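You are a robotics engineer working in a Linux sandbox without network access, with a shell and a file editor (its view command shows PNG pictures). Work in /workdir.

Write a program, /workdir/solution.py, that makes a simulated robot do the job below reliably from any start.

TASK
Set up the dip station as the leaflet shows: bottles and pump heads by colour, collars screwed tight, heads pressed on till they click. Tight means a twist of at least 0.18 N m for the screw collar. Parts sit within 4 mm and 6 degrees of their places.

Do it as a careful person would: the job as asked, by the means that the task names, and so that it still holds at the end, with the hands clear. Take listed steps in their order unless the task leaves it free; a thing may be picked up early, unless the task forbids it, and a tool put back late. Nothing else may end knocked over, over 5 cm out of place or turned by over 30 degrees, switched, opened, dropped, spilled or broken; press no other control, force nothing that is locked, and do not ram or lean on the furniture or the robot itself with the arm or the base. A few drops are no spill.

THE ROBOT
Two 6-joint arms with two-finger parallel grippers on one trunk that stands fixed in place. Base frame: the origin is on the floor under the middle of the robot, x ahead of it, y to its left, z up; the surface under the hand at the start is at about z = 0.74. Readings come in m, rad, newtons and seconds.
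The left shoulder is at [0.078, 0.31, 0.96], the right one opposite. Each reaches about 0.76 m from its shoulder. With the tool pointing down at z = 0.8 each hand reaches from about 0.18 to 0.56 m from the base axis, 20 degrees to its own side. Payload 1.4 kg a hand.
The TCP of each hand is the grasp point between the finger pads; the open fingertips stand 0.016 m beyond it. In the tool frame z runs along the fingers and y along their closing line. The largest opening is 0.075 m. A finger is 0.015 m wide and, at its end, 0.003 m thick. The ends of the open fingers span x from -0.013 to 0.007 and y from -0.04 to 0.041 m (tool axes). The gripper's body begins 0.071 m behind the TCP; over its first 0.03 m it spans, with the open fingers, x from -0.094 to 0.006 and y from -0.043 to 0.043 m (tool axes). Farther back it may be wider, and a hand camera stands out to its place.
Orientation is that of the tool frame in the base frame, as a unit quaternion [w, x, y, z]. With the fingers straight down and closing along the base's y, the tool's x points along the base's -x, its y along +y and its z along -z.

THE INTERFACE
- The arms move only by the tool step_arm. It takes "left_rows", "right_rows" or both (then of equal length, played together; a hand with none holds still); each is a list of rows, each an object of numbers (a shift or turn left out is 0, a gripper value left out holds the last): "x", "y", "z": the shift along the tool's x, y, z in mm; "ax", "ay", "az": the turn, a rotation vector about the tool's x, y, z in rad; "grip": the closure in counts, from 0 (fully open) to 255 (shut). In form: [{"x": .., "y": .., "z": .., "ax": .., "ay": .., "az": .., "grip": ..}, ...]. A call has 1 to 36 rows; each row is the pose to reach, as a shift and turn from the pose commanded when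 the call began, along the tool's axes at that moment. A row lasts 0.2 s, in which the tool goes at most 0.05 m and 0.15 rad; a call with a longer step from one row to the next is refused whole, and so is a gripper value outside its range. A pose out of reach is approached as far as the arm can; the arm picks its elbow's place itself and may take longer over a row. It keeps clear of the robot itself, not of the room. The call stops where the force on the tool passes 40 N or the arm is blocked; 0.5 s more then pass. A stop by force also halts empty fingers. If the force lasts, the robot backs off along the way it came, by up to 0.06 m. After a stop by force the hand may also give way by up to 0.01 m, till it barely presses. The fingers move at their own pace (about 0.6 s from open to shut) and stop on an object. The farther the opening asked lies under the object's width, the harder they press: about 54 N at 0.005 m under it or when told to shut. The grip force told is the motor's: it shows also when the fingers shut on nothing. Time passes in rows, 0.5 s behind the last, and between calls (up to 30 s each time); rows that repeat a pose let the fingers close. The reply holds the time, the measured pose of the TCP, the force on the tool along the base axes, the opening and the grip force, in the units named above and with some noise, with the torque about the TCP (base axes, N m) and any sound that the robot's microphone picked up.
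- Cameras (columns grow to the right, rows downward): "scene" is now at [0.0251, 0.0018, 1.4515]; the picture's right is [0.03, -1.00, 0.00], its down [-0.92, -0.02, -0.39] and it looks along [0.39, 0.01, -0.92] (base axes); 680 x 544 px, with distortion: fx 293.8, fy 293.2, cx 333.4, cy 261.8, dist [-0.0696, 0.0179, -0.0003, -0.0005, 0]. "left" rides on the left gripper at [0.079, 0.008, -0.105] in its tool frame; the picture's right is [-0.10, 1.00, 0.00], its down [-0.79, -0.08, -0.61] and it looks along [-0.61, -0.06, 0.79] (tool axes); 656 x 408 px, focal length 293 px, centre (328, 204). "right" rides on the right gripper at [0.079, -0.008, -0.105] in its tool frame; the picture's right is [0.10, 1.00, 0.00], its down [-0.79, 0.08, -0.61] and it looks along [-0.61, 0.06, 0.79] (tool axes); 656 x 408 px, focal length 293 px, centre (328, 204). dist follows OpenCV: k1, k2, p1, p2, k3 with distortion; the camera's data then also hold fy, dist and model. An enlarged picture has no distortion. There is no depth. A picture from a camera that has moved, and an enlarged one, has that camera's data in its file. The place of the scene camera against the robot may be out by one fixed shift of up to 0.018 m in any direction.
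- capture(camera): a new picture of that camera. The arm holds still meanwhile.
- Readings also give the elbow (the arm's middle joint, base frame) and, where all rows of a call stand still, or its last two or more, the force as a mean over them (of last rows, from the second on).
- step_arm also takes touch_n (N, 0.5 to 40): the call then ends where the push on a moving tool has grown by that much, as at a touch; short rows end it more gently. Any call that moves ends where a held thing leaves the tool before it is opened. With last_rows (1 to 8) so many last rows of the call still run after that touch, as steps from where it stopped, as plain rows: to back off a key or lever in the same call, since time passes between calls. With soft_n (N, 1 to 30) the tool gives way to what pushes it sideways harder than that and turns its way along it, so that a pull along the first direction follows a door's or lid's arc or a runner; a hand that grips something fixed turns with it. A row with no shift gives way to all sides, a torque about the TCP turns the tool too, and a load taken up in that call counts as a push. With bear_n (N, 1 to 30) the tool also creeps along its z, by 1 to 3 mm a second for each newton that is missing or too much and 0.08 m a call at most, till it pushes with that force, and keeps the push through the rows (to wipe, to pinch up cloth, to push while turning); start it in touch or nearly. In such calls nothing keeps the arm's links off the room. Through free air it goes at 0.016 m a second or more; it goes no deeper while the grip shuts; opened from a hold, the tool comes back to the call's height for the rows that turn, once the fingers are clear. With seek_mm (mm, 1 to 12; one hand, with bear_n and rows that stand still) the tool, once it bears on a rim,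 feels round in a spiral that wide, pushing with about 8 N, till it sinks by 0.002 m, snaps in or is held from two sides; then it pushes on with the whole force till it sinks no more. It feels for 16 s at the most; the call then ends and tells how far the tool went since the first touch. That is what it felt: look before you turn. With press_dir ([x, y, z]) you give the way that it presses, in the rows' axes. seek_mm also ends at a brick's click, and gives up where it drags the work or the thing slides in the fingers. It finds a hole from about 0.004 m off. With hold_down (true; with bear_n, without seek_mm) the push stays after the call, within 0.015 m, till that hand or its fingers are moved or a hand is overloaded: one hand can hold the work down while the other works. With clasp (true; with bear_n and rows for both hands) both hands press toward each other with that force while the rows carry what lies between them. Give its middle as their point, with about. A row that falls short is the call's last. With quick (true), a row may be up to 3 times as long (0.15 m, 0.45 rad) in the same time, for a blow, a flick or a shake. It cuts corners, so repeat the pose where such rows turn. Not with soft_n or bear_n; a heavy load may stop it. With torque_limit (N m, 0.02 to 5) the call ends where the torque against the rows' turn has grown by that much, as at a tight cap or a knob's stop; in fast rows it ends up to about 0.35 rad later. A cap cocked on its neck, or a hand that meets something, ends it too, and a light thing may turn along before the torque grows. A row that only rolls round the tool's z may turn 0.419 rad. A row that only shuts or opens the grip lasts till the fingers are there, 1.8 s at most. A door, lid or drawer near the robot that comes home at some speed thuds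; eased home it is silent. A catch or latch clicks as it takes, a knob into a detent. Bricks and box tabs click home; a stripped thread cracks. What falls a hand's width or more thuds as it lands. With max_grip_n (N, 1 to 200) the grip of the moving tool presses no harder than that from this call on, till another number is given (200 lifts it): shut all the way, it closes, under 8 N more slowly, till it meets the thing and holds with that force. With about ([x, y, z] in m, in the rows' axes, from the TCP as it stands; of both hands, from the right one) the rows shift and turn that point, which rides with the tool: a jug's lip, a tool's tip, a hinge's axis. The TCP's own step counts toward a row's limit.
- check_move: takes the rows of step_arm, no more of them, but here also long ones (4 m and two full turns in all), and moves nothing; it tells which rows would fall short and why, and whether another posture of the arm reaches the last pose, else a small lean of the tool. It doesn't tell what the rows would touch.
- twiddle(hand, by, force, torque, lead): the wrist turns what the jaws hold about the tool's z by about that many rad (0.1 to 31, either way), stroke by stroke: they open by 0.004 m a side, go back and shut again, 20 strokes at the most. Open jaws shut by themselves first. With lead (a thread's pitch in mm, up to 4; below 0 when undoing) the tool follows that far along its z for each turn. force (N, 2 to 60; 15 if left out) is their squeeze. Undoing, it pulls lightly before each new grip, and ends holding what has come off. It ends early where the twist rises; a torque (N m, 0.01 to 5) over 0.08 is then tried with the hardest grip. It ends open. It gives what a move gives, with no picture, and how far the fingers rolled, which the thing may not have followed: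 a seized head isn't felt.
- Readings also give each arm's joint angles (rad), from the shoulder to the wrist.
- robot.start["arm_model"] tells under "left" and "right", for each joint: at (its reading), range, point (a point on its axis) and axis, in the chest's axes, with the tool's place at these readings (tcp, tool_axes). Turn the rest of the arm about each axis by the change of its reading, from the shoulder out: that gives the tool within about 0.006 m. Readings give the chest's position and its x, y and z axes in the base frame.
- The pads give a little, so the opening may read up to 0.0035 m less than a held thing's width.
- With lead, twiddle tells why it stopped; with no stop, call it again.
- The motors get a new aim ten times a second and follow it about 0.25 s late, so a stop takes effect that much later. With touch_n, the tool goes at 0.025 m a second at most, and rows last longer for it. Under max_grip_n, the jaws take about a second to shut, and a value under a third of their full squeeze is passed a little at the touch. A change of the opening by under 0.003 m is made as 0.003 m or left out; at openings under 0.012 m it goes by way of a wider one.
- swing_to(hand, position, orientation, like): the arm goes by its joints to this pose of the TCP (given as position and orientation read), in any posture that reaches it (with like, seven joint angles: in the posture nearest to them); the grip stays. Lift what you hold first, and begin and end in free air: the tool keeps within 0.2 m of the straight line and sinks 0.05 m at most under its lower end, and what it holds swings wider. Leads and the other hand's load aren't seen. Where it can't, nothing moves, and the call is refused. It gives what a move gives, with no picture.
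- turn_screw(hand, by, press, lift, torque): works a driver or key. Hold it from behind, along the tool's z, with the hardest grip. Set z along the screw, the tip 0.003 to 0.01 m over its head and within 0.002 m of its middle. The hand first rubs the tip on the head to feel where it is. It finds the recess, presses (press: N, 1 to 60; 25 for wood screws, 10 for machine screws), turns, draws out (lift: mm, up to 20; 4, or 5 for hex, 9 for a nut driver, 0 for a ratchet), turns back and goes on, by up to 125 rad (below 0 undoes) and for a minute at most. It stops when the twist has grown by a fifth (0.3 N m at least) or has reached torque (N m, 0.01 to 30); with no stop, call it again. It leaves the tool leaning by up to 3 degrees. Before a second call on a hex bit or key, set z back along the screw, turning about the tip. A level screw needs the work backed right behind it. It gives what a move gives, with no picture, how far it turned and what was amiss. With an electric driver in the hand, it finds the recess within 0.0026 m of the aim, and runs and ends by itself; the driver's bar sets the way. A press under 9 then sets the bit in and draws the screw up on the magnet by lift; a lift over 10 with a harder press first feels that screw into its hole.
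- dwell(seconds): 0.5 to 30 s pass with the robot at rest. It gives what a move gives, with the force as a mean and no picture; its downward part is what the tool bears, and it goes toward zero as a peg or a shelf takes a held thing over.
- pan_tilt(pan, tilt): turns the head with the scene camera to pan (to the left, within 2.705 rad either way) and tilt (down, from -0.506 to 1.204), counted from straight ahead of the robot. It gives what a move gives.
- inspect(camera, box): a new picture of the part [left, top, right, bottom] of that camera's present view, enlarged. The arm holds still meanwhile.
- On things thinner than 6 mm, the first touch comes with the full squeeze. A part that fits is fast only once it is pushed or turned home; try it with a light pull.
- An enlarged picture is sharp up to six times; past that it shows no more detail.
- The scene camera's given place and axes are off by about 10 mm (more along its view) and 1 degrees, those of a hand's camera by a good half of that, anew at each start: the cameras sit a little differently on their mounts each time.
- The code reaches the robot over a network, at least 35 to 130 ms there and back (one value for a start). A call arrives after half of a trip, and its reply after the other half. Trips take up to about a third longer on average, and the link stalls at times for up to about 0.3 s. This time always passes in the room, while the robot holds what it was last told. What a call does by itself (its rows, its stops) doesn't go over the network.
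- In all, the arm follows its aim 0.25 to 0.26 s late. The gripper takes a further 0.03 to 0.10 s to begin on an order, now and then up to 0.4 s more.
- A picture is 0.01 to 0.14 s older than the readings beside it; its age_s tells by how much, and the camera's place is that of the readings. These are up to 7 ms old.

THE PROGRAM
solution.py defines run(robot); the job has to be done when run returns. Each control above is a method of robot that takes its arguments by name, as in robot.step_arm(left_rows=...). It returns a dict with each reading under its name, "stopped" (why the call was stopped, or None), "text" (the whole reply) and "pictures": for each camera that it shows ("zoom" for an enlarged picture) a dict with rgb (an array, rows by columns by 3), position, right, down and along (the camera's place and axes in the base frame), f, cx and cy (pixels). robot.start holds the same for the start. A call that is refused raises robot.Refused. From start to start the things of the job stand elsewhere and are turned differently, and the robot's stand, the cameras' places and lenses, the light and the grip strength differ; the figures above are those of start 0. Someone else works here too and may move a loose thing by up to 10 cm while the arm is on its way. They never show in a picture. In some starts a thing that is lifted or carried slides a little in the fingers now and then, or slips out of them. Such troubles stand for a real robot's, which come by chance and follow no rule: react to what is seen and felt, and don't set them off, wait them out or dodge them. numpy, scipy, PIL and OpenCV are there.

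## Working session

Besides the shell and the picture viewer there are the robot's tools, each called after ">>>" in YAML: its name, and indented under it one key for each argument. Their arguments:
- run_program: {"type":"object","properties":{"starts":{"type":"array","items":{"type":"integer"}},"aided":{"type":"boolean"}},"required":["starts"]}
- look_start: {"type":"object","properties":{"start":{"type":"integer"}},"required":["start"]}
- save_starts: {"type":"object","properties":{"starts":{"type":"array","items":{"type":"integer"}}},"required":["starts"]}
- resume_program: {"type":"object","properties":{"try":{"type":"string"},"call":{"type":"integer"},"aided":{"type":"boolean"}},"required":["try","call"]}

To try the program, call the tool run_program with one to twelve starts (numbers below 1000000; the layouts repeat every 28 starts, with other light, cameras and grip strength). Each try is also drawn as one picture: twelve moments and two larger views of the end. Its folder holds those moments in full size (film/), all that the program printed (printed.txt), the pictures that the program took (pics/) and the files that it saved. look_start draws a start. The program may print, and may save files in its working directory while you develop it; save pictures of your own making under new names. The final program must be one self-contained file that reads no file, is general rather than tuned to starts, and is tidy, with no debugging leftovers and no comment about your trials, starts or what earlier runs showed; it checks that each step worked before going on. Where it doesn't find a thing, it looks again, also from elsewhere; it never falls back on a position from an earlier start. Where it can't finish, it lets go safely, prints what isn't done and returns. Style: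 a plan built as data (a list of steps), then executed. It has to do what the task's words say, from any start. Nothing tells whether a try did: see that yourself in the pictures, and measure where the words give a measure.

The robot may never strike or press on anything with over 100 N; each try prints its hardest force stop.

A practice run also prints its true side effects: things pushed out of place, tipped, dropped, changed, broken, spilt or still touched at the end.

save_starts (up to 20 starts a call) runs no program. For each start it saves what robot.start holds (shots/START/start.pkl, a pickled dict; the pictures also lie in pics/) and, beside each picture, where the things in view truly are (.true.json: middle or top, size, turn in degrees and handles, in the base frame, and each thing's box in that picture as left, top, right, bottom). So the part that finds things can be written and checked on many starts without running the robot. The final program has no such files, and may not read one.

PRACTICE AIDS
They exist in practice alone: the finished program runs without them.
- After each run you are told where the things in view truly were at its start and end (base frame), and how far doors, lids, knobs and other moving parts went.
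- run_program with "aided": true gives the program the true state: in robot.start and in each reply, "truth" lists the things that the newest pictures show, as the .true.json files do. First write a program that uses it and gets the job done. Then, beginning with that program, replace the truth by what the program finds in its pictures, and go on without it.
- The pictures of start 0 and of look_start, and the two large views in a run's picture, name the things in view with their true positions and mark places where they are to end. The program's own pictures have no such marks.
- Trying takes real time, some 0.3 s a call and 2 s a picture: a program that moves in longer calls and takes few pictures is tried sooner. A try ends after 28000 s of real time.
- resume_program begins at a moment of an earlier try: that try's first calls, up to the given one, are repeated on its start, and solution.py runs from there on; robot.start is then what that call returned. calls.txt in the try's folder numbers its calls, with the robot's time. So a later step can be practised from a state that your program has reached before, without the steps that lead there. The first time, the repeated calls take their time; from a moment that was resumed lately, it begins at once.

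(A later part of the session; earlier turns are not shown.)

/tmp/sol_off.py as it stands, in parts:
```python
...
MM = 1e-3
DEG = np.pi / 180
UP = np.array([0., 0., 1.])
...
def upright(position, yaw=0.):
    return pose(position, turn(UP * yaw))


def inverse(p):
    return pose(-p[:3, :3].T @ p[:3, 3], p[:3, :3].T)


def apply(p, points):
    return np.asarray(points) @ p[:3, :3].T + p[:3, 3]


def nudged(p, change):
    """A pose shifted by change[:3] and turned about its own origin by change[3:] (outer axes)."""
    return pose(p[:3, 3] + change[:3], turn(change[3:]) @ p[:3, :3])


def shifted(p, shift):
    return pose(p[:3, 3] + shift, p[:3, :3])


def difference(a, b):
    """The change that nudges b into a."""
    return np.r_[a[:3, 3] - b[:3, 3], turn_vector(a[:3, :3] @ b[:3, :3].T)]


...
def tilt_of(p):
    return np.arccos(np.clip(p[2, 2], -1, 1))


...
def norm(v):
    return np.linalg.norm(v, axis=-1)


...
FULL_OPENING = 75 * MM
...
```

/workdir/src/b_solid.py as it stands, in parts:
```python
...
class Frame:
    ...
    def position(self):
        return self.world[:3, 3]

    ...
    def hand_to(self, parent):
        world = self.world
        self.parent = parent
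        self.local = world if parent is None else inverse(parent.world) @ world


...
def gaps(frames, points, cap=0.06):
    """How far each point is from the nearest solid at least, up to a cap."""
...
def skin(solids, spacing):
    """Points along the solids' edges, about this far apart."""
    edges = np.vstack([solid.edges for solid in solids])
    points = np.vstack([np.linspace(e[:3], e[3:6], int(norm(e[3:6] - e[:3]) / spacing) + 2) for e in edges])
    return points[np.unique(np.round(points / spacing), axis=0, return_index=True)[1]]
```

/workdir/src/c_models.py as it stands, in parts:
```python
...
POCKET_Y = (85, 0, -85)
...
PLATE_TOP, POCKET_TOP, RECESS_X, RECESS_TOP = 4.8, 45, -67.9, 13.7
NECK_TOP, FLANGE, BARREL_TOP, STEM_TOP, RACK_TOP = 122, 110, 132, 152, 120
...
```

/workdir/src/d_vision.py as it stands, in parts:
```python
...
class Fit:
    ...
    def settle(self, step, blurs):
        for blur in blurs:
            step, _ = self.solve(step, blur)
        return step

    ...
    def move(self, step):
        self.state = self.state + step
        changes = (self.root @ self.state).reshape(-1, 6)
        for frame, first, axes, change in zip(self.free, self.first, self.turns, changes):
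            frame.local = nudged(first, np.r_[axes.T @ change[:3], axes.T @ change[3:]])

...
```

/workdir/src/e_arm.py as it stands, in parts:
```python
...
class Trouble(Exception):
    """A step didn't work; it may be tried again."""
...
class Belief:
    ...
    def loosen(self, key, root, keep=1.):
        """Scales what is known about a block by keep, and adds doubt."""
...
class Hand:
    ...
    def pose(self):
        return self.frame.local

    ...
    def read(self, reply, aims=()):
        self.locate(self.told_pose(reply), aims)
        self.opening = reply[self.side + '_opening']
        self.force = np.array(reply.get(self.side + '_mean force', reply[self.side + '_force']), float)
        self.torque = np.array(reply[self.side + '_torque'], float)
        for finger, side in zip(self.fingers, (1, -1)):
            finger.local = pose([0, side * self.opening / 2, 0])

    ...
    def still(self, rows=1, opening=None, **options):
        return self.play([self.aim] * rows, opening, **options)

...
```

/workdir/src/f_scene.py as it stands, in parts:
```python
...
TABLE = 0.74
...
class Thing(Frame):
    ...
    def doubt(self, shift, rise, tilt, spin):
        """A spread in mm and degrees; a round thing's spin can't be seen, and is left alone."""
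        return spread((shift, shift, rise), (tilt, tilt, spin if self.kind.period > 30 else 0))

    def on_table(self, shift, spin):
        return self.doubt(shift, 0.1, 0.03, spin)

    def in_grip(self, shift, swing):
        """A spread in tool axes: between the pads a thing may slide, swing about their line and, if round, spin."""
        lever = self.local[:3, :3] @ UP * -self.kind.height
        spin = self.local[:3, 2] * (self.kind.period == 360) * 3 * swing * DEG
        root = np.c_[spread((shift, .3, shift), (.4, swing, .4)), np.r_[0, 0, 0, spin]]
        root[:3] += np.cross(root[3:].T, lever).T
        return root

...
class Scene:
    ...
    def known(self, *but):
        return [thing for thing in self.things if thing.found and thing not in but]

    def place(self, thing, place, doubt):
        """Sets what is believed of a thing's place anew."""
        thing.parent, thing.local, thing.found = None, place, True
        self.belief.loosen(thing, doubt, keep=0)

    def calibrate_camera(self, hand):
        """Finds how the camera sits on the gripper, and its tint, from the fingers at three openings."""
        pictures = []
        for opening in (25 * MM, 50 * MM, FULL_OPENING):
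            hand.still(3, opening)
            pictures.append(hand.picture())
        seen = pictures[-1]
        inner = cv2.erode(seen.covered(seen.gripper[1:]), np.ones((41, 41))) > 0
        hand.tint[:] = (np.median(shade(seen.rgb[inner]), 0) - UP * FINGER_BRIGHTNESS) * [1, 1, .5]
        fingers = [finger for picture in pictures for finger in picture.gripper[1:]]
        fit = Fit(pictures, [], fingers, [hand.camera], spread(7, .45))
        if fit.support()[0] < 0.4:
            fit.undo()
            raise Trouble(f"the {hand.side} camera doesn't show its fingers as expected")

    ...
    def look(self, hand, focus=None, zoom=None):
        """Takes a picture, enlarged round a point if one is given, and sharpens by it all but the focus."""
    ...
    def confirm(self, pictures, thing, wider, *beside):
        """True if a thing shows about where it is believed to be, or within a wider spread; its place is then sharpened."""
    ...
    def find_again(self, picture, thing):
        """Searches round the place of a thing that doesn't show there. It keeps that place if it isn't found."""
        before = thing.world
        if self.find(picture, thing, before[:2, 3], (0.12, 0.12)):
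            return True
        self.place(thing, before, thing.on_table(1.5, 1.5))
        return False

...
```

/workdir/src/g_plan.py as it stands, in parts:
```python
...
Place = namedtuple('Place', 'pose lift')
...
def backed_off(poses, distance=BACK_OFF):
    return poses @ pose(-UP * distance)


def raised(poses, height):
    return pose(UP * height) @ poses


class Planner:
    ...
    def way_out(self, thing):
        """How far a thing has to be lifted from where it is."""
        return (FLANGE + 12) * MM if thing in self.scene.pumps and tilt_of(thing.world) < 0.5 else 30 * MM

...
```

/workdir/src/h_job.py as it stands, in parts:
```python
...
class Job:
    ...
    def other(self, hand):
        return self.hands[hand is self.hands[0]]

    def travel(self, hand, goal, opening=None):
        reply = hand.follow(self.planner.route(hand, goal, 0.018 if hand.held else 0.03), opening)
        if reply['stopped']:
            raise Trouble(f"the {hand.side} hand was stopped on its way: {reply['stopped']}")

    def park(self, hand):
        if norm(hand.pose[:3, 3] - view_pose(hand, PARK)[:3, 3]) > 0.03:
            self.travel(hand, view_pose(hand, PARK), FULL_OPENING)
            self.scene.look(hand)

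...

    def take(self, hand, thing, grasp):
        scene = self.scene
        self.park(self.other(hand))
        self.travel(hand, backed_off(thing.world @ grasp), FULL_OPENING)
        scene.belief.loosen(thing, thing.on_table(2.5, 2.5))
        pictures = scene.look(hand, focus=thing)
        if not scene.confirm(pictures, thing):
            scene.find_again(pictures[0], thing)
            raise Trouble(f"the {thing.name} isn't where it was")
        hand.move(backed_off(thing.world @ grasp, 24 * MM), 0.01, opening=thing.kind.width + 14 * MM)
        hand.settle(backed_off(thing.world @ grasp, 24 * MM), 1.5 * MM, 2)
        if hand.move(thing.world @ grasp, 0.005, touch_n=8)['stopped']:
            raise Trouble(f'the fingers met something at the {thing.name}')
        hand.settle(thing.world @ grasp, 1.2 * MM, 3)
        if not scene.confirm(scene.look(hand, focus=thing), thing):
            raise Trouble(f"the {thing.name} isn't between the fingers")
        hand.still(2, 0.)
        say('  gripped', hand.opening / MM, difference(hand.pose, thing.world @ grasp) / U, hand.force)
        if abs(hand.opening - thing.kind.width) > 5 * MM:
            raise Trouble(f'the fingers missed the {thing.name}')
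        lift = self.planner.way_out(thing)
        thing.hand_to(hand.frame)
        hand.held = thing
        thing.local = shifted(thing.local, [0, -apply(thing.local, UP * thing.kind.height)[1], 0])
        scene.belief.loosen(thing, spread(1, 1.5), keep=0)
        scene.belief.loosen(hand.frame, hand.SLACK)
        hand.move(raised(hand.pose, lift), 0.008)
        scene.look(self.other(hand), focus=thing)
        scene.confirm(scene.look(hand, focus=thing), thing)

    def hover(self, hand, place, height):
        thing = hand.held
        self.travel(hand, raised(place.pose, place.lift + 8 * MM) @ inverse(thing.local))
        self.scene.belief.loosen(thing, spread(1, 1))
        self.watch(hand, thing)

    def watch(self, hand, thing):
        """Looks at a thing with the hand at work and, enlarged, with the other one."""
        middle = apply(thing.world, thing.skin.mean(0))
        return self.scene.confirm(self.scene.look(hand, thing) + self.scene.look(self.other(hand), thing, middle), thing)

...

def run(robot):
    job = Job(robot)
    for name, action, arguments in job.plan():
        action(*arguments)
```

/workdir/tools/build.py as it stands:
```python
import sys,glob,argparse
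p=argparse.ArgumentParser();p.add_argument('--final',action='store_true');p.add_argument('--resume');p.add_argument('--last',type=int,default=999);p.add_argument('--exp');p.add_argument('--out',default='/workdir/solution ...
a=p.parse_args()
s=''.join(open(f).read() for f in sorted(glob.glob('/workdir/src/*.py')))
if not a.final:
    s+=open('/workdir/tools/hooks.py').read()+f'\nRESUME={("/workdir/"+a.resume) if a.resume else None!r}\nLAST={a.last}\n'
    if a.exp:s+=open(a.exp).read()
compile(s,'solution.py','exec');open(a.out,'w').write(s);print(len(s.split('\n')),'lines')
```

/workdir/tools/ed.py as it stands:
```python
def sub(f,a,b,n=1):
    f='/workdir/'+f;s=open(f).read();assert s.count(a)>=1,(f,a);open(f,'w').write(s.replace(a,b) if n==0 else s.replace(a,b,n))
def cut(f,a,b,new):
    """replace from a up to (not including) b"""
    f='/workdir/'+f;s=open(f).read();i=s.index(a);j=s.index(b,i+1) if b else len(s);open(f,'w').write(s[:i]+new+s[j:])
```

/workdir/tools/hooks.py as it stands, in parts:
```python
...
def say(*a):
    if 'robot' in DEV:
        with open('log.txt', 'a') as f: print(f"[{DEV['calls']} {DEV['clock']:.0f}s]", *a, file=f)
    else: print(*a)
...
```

```bash
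cd /workdir && python - <<'E'
exec(open('/workdir/tools/ed.py').read())
f='src/h_job.py'
cut(f,"    def take(self","def run(robot)",'''    def take(self, hand, thing, grasp):
        scene, width = self.scene, thing.kind.width
        self.park(self.other(hand))
        self.travel(hand, backed_off(thing.world @ grasp), FULL_OPENING)
        pictures = scene.look(hand, focus=thing)
        if not scene.confirm(pictures, thing, thing.on_table(6, 6)):
            scene.find_again(pictures[0], thing)
            raise Trouble(f"the {thing.name} isn't where it was")
        hand.move(backed_off(thing.world @ grasp, 24 * MM), 0.01, opening=width + 14 * MM)
        hand.settle(backed_off(thing.world @ grasp, 24 * MM), 1.5 * MM, 2)
        if hand.move(thing.world @ grasp, 0.005, touch_n=8)['stopped']:
            raise Trouble(f'the fingers met something at the {thing.name}')
        if not scene.confirm(scene.look(hand, focus=thing), thing, thing.on_table(2, 2)):
            raise Trouble(f"the {thing.name} isn't between the fingers")
        hand.settle(thing.world @ grasp, 1.2 * MM, 3)
        hand.still(2, 0.)
        say('  gripped', hand.opening / MM, difference(hand.pose, thing.world @ grasp) / U, hand.force)
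        if abs(hand.opening - width) > 5 * MM:
            raise Trouble(f'the fingers missed the {thing.name}')
        lift = self.planner.way_out(thing)
        scene.pick_up(hand, thing)
        hand.move(raised(hand.pose, lift), 0.008)
        scene.look(self.other(hand), focus=thing)
        scene.confirm(scene.look(hand, focus=thing), thing, thing.in_grip(4, 5))

    def watch(self, hand, thing, *beside):
        """Looks at a thing with the hand at work and, enlarged, with the other one."""
        middle = apply(thing.world, thing.skin.mean(0))
        pictures = self.scene.look(hand, thing) + self.scene.look(self.other(hand), thing, middle)
        return self.scene.confirm(pictures, thing, thing.in_grip(5, 5) if thing.parent else thing.doubt(4, 4, 3, 4), *beside)

    def line_up(self, hand, goal, *beside):
        """Brings the held thing to a pose, which goal() gives by what is known, till the cameras agree."""
        thing = hand.held
        for _ in range(4):
            seen = self.watch(hand, thing, *beside)
            miss = difference(thing.world, goal())
            say('  line up', miss / U)
            if seen and norm(miss * [1, 1, .5, .06, .06, .06]) < 1 * MM:
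                return
            hand.settle(goal() @ inverse(thing.local), 0.6 * MM, 3)

    def let_go(self, hand):
        thing = hand.held
        hand.still(2, thing.kind.width + 7 * MM)
        hand.held = None
        self.scene.place(thing, thing.world, thing.doubt(1.5, 1.5, 1.5, 1.5))
        hand.move(backed_off(hand.pose), 0.01)
        hand.still(1, FULL_OPENING)

    def relays(self, thing):
        """Places where a thing may be put down to be taken anew, in groups from the handiest on."""
        scene = self.scene
        if thing in scene.pumps:
            return [[Place(raised(bottle.world, (NECK_TOP - FLANGE) * MM), (FLANGE + 8) * MM) for bottle in scene.bottles.values()
                     if all(norm(bottle.position - pump.position) > 0.03 for pump in scene.pumps)]]
        groups = []
        for x in (0.44, 0.36):
            spots = [upright((x, y, TABLE), yaw) for y in np.arange(-0.24, 0.25, 0.06)
                     for yaw in np.arange(0, thing.kind.period, 45) * DEG]
            groups.append([Place(spot, 20 * MM) for spot in spots
                           if gaps(scene.known(thing), apply(spot, thing.skin)).min() > 20 * MM])
        return groups

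    def fetch(self, thing, goal):
        """Gets a thing into a hand over its goal, regrasping on the way as needed. Returns the hand and the final pose."""
        for _ in range(4):
            hop, last = self.planner.hop(thing, goal, self.relays(thing))
            hand = hop.hand
            say('HOP', thing.name, hand.side, 'lean %.0f' % (tilt_of(hop.grasp @ np.diag([1, -1, -1, 1])) / DEG), last, hop.place.pose[:3, 3] / MM)
            self.take(hand, thing, hop.grasp)
            self.travel(hand, raised(hop.place.pose, hop.place.lift) @ inverse(thing.local))
            self.scene.belief.loosen(thing, thing.in_grip(1, 1))
            if last:
                return hand, hop.place.pose
            self.line_up(hand, lambda: raised(hop.place.pose, hop.place.lift))
            self.lower(hand, raised(hop.place.pose, -4 * MM), 3)
            self.let_go(hand)
            self.watch(hand, thing)
        raise Trouble(f"the {thing.name} can't be brought to its place")

    def lower(self, hand, goal, force, step=0.003):
        """Moves the held thing toward a goal till it is pushed back this hard. Returns how far above it stays."""
        hand.move(goal @ inverse(hand.held.local), step, touch_n=force)
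        say('  lowered', difference(hand.held.world, goal) / U, hand.force)
        return hand.held.position[2] - goal[2, 3]

    def insert(self, thing, base, seat, depth):
        """Puts a thing into a seat of this depth, given in the axes of its base."""
        hand, goal = self.fetch(thing, Place(base.world @ seat, depth + 10 * MM))
        seat = inverse(base.world) @ goal
        self.line_up(hand, lambda: raised(base.world @ seat, depth + 4 * MM), base)
        if self.lower(hand, raised(base.world @ seat, -3 * MM), 5) > 3 * MM + depth / 3:
            hand.still(3, bear_n=8, seek_mm=4)
            self.lower(hand, raised(base.world @ seat, -3 * MM), 6)
        thing.seated = True
        self.let_go(hand)
        self.watch(hand, thing, base)
        say('SEATED', thing.name, difference(thing.world, base.world @ seat) / U)

    def put_pan(self):
        self.insert(self.scene.pan, self.scene.station, pose(np.array([RECESS_X, 0, PLATE_TOP]) * MM), (RECESS_TOP - PLATE_TOP) * MM)

    def put_bottle(self, pocket):
        self.insert(self.scene.bottles[self.order[pocket]], self.scene.station,
                    pose(np.array([0, POCKET_Y[pocket], PLATE_TOP]) * MM), (POCKET_TOP - PLATE_TOP) * MM)

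    def put_pump(self, pocket):
        self.insert(self.scene.pumps[pocket], self.scene.bottles[self.order[pocket]], pose(UP * (NECK_TOP - FLANGE) * MM), FLANGE * MM)

    def plan(self):
        return [('survey', self.survey, ()), ('pan', self.put_pan, ()), *(('bottle', self.put_bottle, (k,)) for k in (1, 0, 2)),
                *(('pump', self.put_pump, (k,)) for k in (0, 1, 2))]


''')
sub('src/f_scene.py',"    def calibrate_camera(",'''    def pick_up(self, hand, thing):
        """Takes a thing as held: the pads have centred it, and squared it to their faces."""
        thing.hand_to(hand.frame)
        hand.held, thing.seated = thing, False
        middle = thing.local @ pose(UP * thing.kind.height)
        for axis in (2, 0, 1) if len(thing.kind.headings) <= 4 else (2,):
            if abs(middle[1, axis]) < 0.5:
                middle = nudged(middle, np.r_[0, 0, 0, np.cross(middle[:3, axis], middle[:3, axis] * [1, 0, 1])])
        thing.local = shifted(middle, [0, -middle[1, 3], 0]) @ pose(-UP * thing.kind.height)
        self.belief.loosen(thing, thing.in_grip(2, 1), keep=0)
        self.belief.loosen(hand.frame, 2 * hand.SLACK)

    def calibrate_camera(''')
E
python tools/build.py
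```

```text
1501 lines
```

>>> run_program:
  starts: [0]
  aided: true

```text
start 0: the program ran to its end; ended at 405 s after 312 calls; force stops 0; side effects: none; picture: runs/012_start0/film.png
truly, at the start (base frame, m): drip pan middle [0.38, 0.172, 0.752], turned -61.0 degrees; red dip bottle middle [0.68, 0.226, 0.801], turned -93.0 degrees; pump middle [0.628, -0.24, 0.826], turned -90.0 degrees; yellow dip bottle middle [0.525, 0.213, 0.801], turned -97.0 degrees; pump middle [0.628, -0.3, 0.826], turned -90.0 degrees; green dip bottle middle [0.627, 0.407, 0.801], turned -46.0 degrees; pump middle [0.628, -0.36, 0.826], turned -90.0 degrees; screw collar middle [0.56, -0.216, 0.749], turned -94.0 degrees; red pump head middle [0.343, -0.15, 0.752], turned 172.0 degrees; screw collar middle [0.484, -0.251, 0.749], turned -95.0 degrees; yellow pump head middle [0.335, -0.29, 0.752], turned -168.0 degrees; screw collar middle [0.56, -0.371, 0.749], turned -85.0 degrees; green pump head middle [0.42, -0.017, 0.752], turned -151.0 degrees
truly, at the end (base frame, m): drip pan middle [0.539, 0.005, 0.763], turned -90.0 degrees; red dip bottle middle [0.609, 0.085, 0.807], turned -90.0 degrees; pump middle [0.607, 0.085, 0.834], turned -60.0 degrees; yellow dip bottle middle [0.608, 0.0, 0.807], turned -90.0 degrees; pump middle [0.608, 0.0, 0.834], turned -61.0 degrees; green dip bottle middle [0.608, -0.085, 0.807], turned -90.0 degrees; pump middle [0.608, -0.085, 0.834], turned -78.0 degrees; screw collar middle [0.56, -0.216, 0.749], turned -94.0 degrees; red pump head middle [0.343, -0.15, 0.752], turned 172.0 degrees; screw collar middle [0.484, -0.251, 0.749], turned -95.0 degrees; yellow pump head middle [0.335, -0.29, 0.752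], turned -168.0 degrees; screw collar middle [0.56, -0.371, 0.749], turned -85.0 degrees; green pump head middle [0.42, -0.017, 0.752], turned -151.0 degrees; leaflet middle [0.848, 0.251, 0.873], turned -87.0 degrees
```

```bash
cd /workdir && sed -n '/STEP 1/,$p' runs/012_start0/log.txt | grep -v "look \|times; it has" | cut -c1-200
```

```text
[32 50s] STEP 1 pan
[32 50s] HOP pan right lean 30 True [547.7   4.6 744.8]
[34 55s]   confirm pan True 0.92 132 w0.94 m1.00 wide 0.90 130 w0.90 m1.00 moved [ 0.1  0.2 -0.  -0.  -0.  -0.2] err [ 0.  -0.7 -0.3] yaw -0.3 tilt 0
[38 60s]   confirm pan True 0.90 179 w0.87 m1.00 wide 0.91 181 w0.93 m1.00 moved [-0.   0.1 -0.   0.  -0.  -0. ] err [-0.  -0.7 -0.3] yaw -0.4 tilt 0
[42 64s]   gripped 49.599999999999994 [-1.2 -0.1  0.1  0.3 -0.   0.1] [ 1.9  2.7 -0.4]
[45 65s]   confirm pan True 0.92 169 w0.97 m1.00 wide 0.91 162 w0.94 m1.00 moved [ 0.1  0.7  0.3  0.2  0.  -0.1] err [-0.5 -0.8  1.1] yaw -0.5 tilt 1
[48 69s]   confirm pan True 0.76 340 w0.57 m1.00 wide 0.76 342 w0.57 m1.00 moved [-0.4 -0.4 -0.3 -0.2  0.5  0.3] err [ 0.8  0.3 -0.1] yaw -0.2 tilt 1
[48 69s]   line up [ 2.9  2.7 12.4  0.4 -0.4 -0.2]
[53 73s]   confirm pan True 0.74 335 w0.42 m1.00 WIDE 0.76 350 w0.64 m1.00 moved [-0.1 -4.6  0.  -0.5  0.3 -0.1] err [ 1.5 -3.1 -1. ] yaw -0.0 tilt 0
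[53 73s]   line up [ 2.7 -3.   1.6 -0.3 -0.3 -0.1]
[58 77s]   confirm pan True 0.67 304 w0.44 m1.00 wide 0.67 301 w0.40 m1.00 moved [-0.1  0.4  0.1  0.1  0.6 -0. ] err [-0.1 -3.9 -2.3] yaw 0.1 tilt 1
[58 77s]   line up [-1.2  2.4  3.3  0.5  0.5  0.1]
[63 81s]   confirm pan True 0.76 351 w0.46 m1.00 wide 0.76 352 w0.49 m1.00 moved [ 0.2  0.3  0.  -0.  -0.2 -0.1] err [ 1.1 -3.5 -2.5] yaw -0.0 tilt 1
[63 81s]   line up [ 0.2 -0.3 -0.9 -0.1 -0.4 -0.1]
[64 84s]    robot: right stopped in row 6 (right hand): the force on the tool changed by as much as was asked; the commanded pose now lies on the row's line, as far along as the tool got 
[64 84s]   lowered [ 2.3  0.8 11.   0.  -0.7 -0.1] [2.1 0.8 4. ]
[65 102s]    robot: right  ['the right tool went since the first touch: [-0.0046, 0.0024, -0.0035]']
[66 103s]    robot: right stopped in row 6 (right hand): the force on the tool changed by as much as was asked; the commanded pose now lies on the row's line, as far along as the tool got 
[66 103s]   lowered [-1.1  3.9  8.   4.9 -2.7  0.3] [2.5 0.7 5.6]
[71 107s]   confirm pan True 0.86 286 w0.56 m1.00 wide 0.86 277 w0.59 m1.00 moved [ 0.9 -0.8 -0.2 -2.   1.8 -0.3] err [ 1.  -3.3 -2. ] yaw -0.0 tilt 2
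[71 107s] SEATED pan [ 0.2  2.4  4.4  2.8 -0.7 -0. ]
[71 107s] STEP 2 bottle
[71 107s] HOP yellow bottle left lean 60 True [614.9   6.5 745. ]
[75 117s]   confirm yellow bottle True 0.96 213 w0.94 m0.91 wide 0.96 214 w0.94 m0.91 moved [-0.  -0.1 -0.  -0.   0.   0. ] err [-0.4  0.7 -0.2] yaw 0.6 tilt 0
[80 122s]   confirm yellow bottle True 0.85 234 w0.82 m0.92 wide 0.86 236 w0.82 m0.92 moved [ 0.  -0.1 -0.  -0.   0.   0. ] err [-0.4  0.6 -0.2] yaw 0.6 tilt 0
[82 125s]   gripped 45.900000000000006 [ 0.7  1.1 -0.3  0.1  0.1  0.2] [-1.4  0.5  1.4]
[85 126s]   confirm yellow bottle True 0.79 215 w0.78 m0.91 wide 0.79 214 w0.78 m0.91 moved [ 3.9 -1.   0.5 -0.5 -0.8  0.1] err [ 2.3 -0.2  0.2] yaw 0.2 tilt 2
[88 131s]   confirm yellow bottle True 0.49 320 w0.51 m0.89 wide 0.49 320 w0.51 m0.89 moved [-3.5  0.9 -0.3  0.3  1.  -0.1] err [ 0.4  0.8 -0.4] yaw -0.2 tilt 2
[88 131s]   line up [-6.1  1.   0.7  1.   2.3 -1.1]
[93 135s]   confirm yellow bottle True 0.49 335 w0.50 m0.88 wide 0.50 336 w0.51 m0.88 moved [-0.3  0.3  0.  -0.   0.  -0. ] err [ 0.9  0.4 -0.7] yaw 0.0 tilt 1
[93 135s]   line up [ 0.3  0.7 -1.7  0.  -0.3  0.1]
[98 138s]   confirm yellow bottle True 0.48 327 w0.49 m0.88 wide 0.49 329 w0.50 m0.88 moved [-0.3  0.2  0.  -0.   0.  -0.1] err [ 0.6 -0.  -0.5] yaw -0.3 tilt 1
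[98 138s]   line up [-1.7 -1.  -1.5 -0.1  0.4 -0.2]
[103 142s]   confirm yellow bottle True 0.53 359 w0.56 m0.87 wide 0.55 366 w0.60 m0.88 moved [-0.2  0.2  0.   0.  -0.1 -0. ] err [ 0.5  1.  -0. ] yaw 0.3 tilt 1
[103 142s]   line up [ 2.1  1.2  3.  -0.  -0.5  0.4]
[107 149s]    robot: left stopped in row 17 (left hand): the force on the tool changed by as much as was asked; the commanded pose now lies on the row's line, as far along as the tool got 
[107 149s]   lowered [ 1.5 -0.3  3.6  0.1 -0.1  0.2] [-1.3 -0.1  2.4]
[112 154s]   confirm yellow bottle True 0.81 422 w0.66 m0.87 wide 0.81 421 w0.66 m0.86 moved [-0.7 -0.5 -0.1  0.1  0.3  0.4] err [-0.4  0.6 -0.7] yaw 0.5 tilt 0
[112 154s] SEATED yellow bottle [ 0.5 -0.9  0.5  0.2  0.1  0.6]
[112 154s] STEP 3 bottle
[112 154s] HOP red bottle left lean 50 True [613.7  90.9 745.2]
[114 159s]   confirm red bottle True 0.95 208 w0.97 m0.90 wide 0.93 206 w0.96 m0.91 moved [ 0. -0. -0.  0. -0. -0.] err [ 0.4  0.3 -0.5] yaw -0.6 tilt 0
[118 163s]   confirm red bottle True 0.91 252 w0.67 m0.90 wide 0.91 252 w0.67 m0.90 moved [-0.  0. -0.  0. -0.  0.] err [ 0.4  0.3 -0.5] yaw -0.6 tilt 0
[122 168s]   gripped 45.900000000000006 [-0.4  2.1 -0.4  0.1  0.   0.2] [ 2.7 -0.4 -0.2]
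[125 169s]   confirm red bottle True 0.80 232 w0.73 m0.88 wide 0.80 232 w0.73 m0.88 moved [ 3.9 -1.1  0.8 -0.6 -0.7  0.1] err [3.7 0.3 1.1] yaw -0.2 tilt 2
[128 174s]   confirm red bottle True 0.60 375 w0.69 m0.88 wide 0.60 375 w0.68 m0.88 moved [-1.8  0.1  0.3  0.1  0.1 -0. ] err [ 0.8 -0.9 -0.1] yaw 0.5 tilt 2
[128 174s]   line up [-8.6  1.5  3.   0.5  1.3 -0.5]
[133 177s]   confirm red bottle True 0.62 378 w0.70 m0.86 wide 0.62 380 w0.69 m0.86 moved [-0.5  0.1  0.1  0.  -0.2 -0. ] err [ 1.4  0.3 -0.2] yaw 0.3 tilt 1
[133 177s]   line up [ 2.8  0.8 -0.2 -0.4 -0.4  0.3]
[138 180s]   confirm red bottle True 0.62 378 w0.68 m0.86 wide 0.63 381 w0.69 m0.86 moved [-0.6  0.2  0.2  0.1 -0.1  0.1] err [ 1.1  0.2 -0.6] yaw 0.1 tilt 1
[138 180s]   line up [-2.1  1.7  0.4  0.5  0.2  0.1]
[143 184s]   confirm red bottle True 0.61 368 w0.68 m0.86 wide 0.61 370 w0.68 m0.86 moved [-0.4  0.1  0.1  0.  -0.   0. ] err [ 0.8 -0.5 -0.7] yaw -0.2 tilt 1
[143 184s]   line up [-1.4 -0.6 -2.7 -0.1  0.3 -0.2]
[147 192s]    robot: left stopped in row 18 (left hand): the force on the tool changed by as much as was asked; the commanded pose now lies on the row's line, as far along as the tool got 
[147 192s]   lowered [ 2.9 -0.1  4.   0.  -0.2  0.1] [-3.5  1.6  1.5]
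[152 196s]   confirm red bottle True 0.77 317 w0.65 m0.88 wide 0.77 316 w0.65 m0.88 moved [-1.4  0.1 -0.2  0.2  0.1  0.1] err [ 0.6  0.5 -0.5] yaw 0.3 tilt 0
[152 196s] SEATED red bottle [ 0.7 -0.3  0.7  0.2 -0.   0.3]
[152 196s] STEP 4 bottle
[152 196s] HOP green bottle left lean 70 True [617.5 -79.2 745.2]
[154 202s]   confirm green bottle True 0.99 223 w0.99 m0.93 wide 0.98 220 w0.97 m0.93 moved [-0.  -0.1  0.   0.   0.  -0. ] err [ 0.8  1.8 -0.5] yaw 0.6 tilt 0
[157 205s]   confirm green bottle True 0.95 263 w0.92 m0.87 wide 0.95 263 w0.93 m0.87 moved [-0.  0. -0. -0.  0. -0.] err [ 0.8  1.8 -0.5] yaw 0.6 tilt 0
[160 209s]   gripped 45.900000000000006 [-0.5  0.4 -0.6  0.   0.3  0.2] [ 2.1  0.  -0.4]
[163 211s]   confirm green bottle False 0.47 125 w0.31 m0.59 wide 0.48 125 w0.31 m0.59 moved [0. 0. 0. 0. 0. 0.] err [ 0.5  0.6 25. ] yaw -0.2 tilt 0
[167 222s]   confirm green bottle False 0.28 184 w0.29 m0.51 wide 0.36 229 w0.39 m0.56 moved [0. 0. 0. 0. 0. 0.] err [-0.2 -0.1 27.7] yaw 0.1 tilt 1
[167 222s]   line up [-1.8  1.4  1.7  0.5  0.6 -0.9]
[172 225s]   confirm green bottle False 0.35 234 w0.35 m0.52 wide 0.35 233 w0.35 m0.52 moved [0. 0. 0. 0. 0. 0.] err [-0.3 -0.  27.7] yaw 0.2 tilt 1
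[172 225s]   line up [-1.4  0.3 -1.3  0.3  0.2  0.2]
[177 229s]   confirm green bottle False 0.34 227 w0.35 m0.50 wide 0.35 228 w0.35 m0.50 moved [0. 0. 0. 0. 0. 0.] err [ 0.  -0.2 27.1] yaw 0.3 tilt 1
[177 229s]   line up [-1.4  0.  -3.9  0.3  0.4 -0.7]
[182 233s]   confirm green bottle False 0.26 171 w0.25 m0.50 wide 0.39 258 w0.43 m0.56 moved [0. 0. 0. 0. 0. 0.] err [-0.2  0.3 26.3] yaw 0.1 tilt 1
[182 233s]   line up [-1.2 -0.5  2.3  0.2  0.   0.1]
[186 239s]    robot: left stopped in row 8 (left hand): the force on the tool changed by as much as was asked; the commanded pose now lies on the row's line, as far along as the tool got 
[186 239s]   lowered [ 1.5 -1.4 30.9 -0.3 -0.2 -0.1] [-3.1  0.9  1.6]
[187 256s]    robot: left  ['the left tool went since the first touch: [-0.001, 0.0018, -0.0007]']
[188 258s]    robot: left stopped in row 3 (left hand): the force on the tool changed by as much as was asked; the commanded pose now lies on the row's line, as far along as the tool got 
[188 258s]   lowered [ 7.8  1.1 28.2 -2.2 -5.2  1.6] [-0.3  0.4  2.6]
[193 262s]   confirm green bottle False 0.24 141 w0.24 m0.44 wide 0.33 188 w0.34 m0.52 moved [0. 0. 0. 0. 0. 0.] err [ 3.4  2.7 24.7] yaw 1.5 tilt 0
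[193 262s] SEATED green bottle [ 8.3  0.5 26.2 -2.2 -5.5  1.5]
[193 262s] STEP 5 pump
[193 262s] HOP pump right lean 70 True [615.   90.3 757.7]
[197 272s]   confirm pump True 0.73 76 w0.39 m0.97 WIDE 0.83 87 w0.50 m0.98 moved [ 2.2  0.  -0.  -0.  -0.  -0. ] err [ 2.7 -0.3 -0.6] yaw 0.9 tilt 0
[202 277s]   confirm pump True 0.80 103 w0.61 m0.65 wide 0.83 104 w0.58 m0.65 moved [-0.1  0.  -0.  -0.  -0.   0. ] err [ 2.6 -0.3 -0.6] yaw 0.9 tilt 0
[204 280s]   gripped 12.6 [ 0.3 -0.5  0.4 -0.  -0.   0.2] [ 1.5  0.4 -0.4]
[207 283s]   confirm pump True 0.60 98 w0.50 m0.79 wide 0.56 94 w0.40 m0.79 moved [-2.  -0.2  1.3 -0.1 -0.1 -0. ] err [3.1 0.2 0.9] yaw 0.1 tilt 0
[210 289s]   confirm pump True 0.70 267 w0.72 m0.98 wide 0.70 260 w0.73 m0.98 moved [-0.6 -0.6  1.6  0.4 -0.6  0. ] err [ 1.2 -0.7 -0.8] yaw 0.6 tilt 0
[210 289s]   line up [-2.2 -1.1  6.   0.1 -0.3  0.4]
[215 292s]   confirm pump True 0.70 263 w0.72 m0.95 wide 0.69 260 w0.71 m0.95 moved [-0.2 -0.5  0.2 -0.   0.  -0. ] err [ 1.2 -0.7  0.1] yaw -0.1 tilt 0
[215 292s]   line up [ 1.4  1.1 -0.1  0.2 -0.  -0.3]
[220 295s]   confirm pump True 0.70 263 w0.72 m0.98 wide 0.71 265 w0.74 m0.98 moved [-0.3 -0.6 -1.9 -0.1  0.1  0. ] err [ 0.9 -0.5 -0.3] yaw 0.2 tilt 0
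[220 295s]   line up [ 1.3 -0.3 -0.5 -0.2 -0.1  0. ]
[225 298s]   confirm pump True 0.72 271 w0.74 m0.98 wide 0.74 276 w0.74 m0.98 moved [ 0.3 -0.6  1.4  0.  -0.  -0. ] err [ 1.8 -1.2 -0.4] yaw 0.1 tilt 1
[225 298s]   line up [ 2.3  2.1  2.4  0.5 -0.2 -0.1]
[230 310s]   lowered [ 2.2  1.7  4.1 -0.1 -0.1 -0.1] [-2.4 -1.8  3.1]
[235 314s]   confirm pump True 0.84 153 w0.84 m0.99 wide 0.81 153 w0.79 m0.99 moved [-1.9 -1.1 -0.6  0.5 -0.4  0. ] err [ 1.7  0.6 -0.4] yaw 0.3 tilt 0
[235 314s] SEATED pump [ 0.6  2.   0.4  0.9 -0.7  0.3]
[235 314s] STEP 6 pump
[235 314s] HOP pump right lean 60 True [617.    5.6 757.8]
[237 320s]   confirm pump True 0.76 100 w0.77 m1.00 wide 0.78 100 w0.78 m1.00 moved [ 0. -0. -0. -0.  0.  0.] err [ 0.6 -0.5 -0.5] yaw 0.9 tilt 0
[240 323s]   confirm pump True 0.76 105 w0.49 m0.86 wide 0.83 115 w0.50 m0.86 moved [ 0. -0. -0. -0.  0. -0.] err [ 0.6 -0.5 -0.5] yaw 0.9 tilt 0
[243 326s]   gripped 12.6 [-0.6  0.1 -0.1  0.1  0.   0.1] [-1.3  0.1  0.4]
[246 330s]   confirm pump False 0.38 53 w0.13 m0.79 wide 0.35 50 w0.12 m0.79 moved [0. 0. 0. 0. 0. 0.] err [ 2.4 -0.3  0. ] yaw 1.0 tilt 0
[249 335s]   confirm pump True 0.70 238 w0.59 m1.00 wide 0.68 230 w0.61 m1.00 moved [-0.3 -0.   1.3  0.2 -0.5 -0. ] err [ 2.  -2.2 -0.2] yaw 0.9 tilt 1
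[249 335s]   line up [ 1.8 -2.1  8.6  0.4 -0.4 -0.4]
[254 338s]   confirm pump True 0.70 248 w0.63 m0.99 wide 0.70 246 w0.65 m0.99 moved [-0.2  0.3 -0.6 -0.  -0.  -0. ] err [0.  1.5 0. ] yaw 0.7 tilt 0
[254 338s]   line up [ 0.2  2.2 -2.2  0.1 -0.1  0.3]
[259 341s]   confirm pump True 0.70 248 w0.66 m0.99 wide 0.70 256 w0.58 m0.99 moved [ 0.   0.2 -0.1  0.   0.  -0. ] err [ 0.4  0.5 -0.3] yaw 1.1 tilt 0
[259 341s]   line up [-0.9 -1.1 -2.6 -0.1  0.3 -0.3]
[264 344s]   confirm pump True 0.68 234 w0.61 m1.00 wide 0.69 236 w0.63 m1.00 moved [ 0.2  0.1  1.1  0.1 -0.1 -0. ] err [ 0.2  0.9 -0.9] yaw 0.5 tilt 1
[264 344s]   line up [ 2.9  1.9  3.8  0.3 -0.5  0.1]
[269 356s]    robot: right stopped in row 5 (right hand): the force on the tool changed by as much as was asked; the commanded pose now lies on the row's line, as far along as the tool got 
[269 356s]   lowered [ 2.1  1.7  4.9  0.3 -0.3 -0.1] [-2.4 -1.8  2. ]
[274 361s]   confirm pump True 0.75 153 w0.73 m0.99 wide 0.75 154 w0.75 m0.99 moved [-0.7 -0.3 -1.6 -0.1 -0.1 -0. ] err [ 1.5  0.6 -0.5] yaw 1.3 tilt 0
[274 361s] SEATED pump [ 1.1  1.5  0.3  0.2 -0.4  0. ]
[274 361s] STEP 7 pump
[274 361s] HOP pump right lean 50 True [617.7 -78.8 777.2]
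[276 366s]   confirm pump True 0.78 112 w0.76 m0.98 wide 0.83 118 w0.83 m0.98 moved [ 0. -0. -0. -0. -0.  0.] err [ 0.8 -0.6 -0.4] yaw 1.0 tilt 0
[279 369s]   confirm pump True 0.81 136 w0.78 m0.87 wide 0.80 135 w0.79 m0.87 moved [ 0. -0. -0. -0. -0.  0.] err [ 0.8 -0.6 -0.4] yaw 1.0 tilt 0
[281 371s]   gripped 12.6 [ 1.7  0.3  0.7 -0.1 -0.6 -0.1] [ 2.4 -0.3  0. ]
[284 375s]   confirm pump True 0.62 98 w0.59 m0.79 wide 0.62 98 w0.62 m0.79 moved [-0.8  0.   1.8 -0.   0.3  0. ] err [ 3.3 -1.   1.4] yaw -0.8 tilt 0
[287 380s]   confirm pump True 0.68 236 w0.69 m1.00 wide 0.68 235 w0.67 m1.00 moved [-0.4 -0.5  0.2  0.1 -0.2 -0. ] err [ 1.2 -0.8 -0.5] yaw -1.4 tilt 1
[287 380s]   line up [-3.8  3.1  4.8  0.5  0.1 -0.1]
[292 383s]   confirm pump True 0.68 238 w0.66 m1.00 wide 0.69 243 w0.67 m1.00 moved [-0.1 -0.2  0.  -0.   0.  -0. ] err [ 1.   0.1 -0.1] yaw -1.3 tilt 0
[292 383s]   line up [ 2.4 -1.8 -3.8 -0.2 -0.1 -0. ]
[297 385s]   confirm pump True 0.69 241 w0.63 m1.00 wide 0.69 242 w0.63 m1.00 moved [-0.3 -0.4  0.4 -0.  -0.  -0. ] err [ 0.9 -0.6 -1. ] yaw -1.4 tilt 0
[297 385s]   line up [-1.4 -0.4  0.2 -0.1  0.3 -0.1]
[302 388s]   confirm pump True 0.67 239 w0.65 m1.00 wide 0.66 237 w0.63 m1.00 moved [ 0.   0.  -0.2  0.  -0.  -0. ] err [ 1.2 -0.3 -0.5] yaw -1.1 tilt 1
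[302 388s]   line up [ 1.8  1.1 -0.2  0.  -0.4  0.2]
[307 400s]   lowered [ 1.1  0.1  2.2 -0.1  0.2 -0.1] [ 0.1 -0.3  1.6]
[312 404s]   confirm pump False 0.20 40 w0.17 m0.98 wide 0.20 39 w0.20 m0.99 moved [0. 0. 0. 0. 0. 0.] err [ 1.8 -0.4 16.6] yaw 2.6 tilt 0
[312 404s] SEATED pump [ 1.8  0.2 -2.1  0.1 -0.1 -0. ]
[312 404s] END
```

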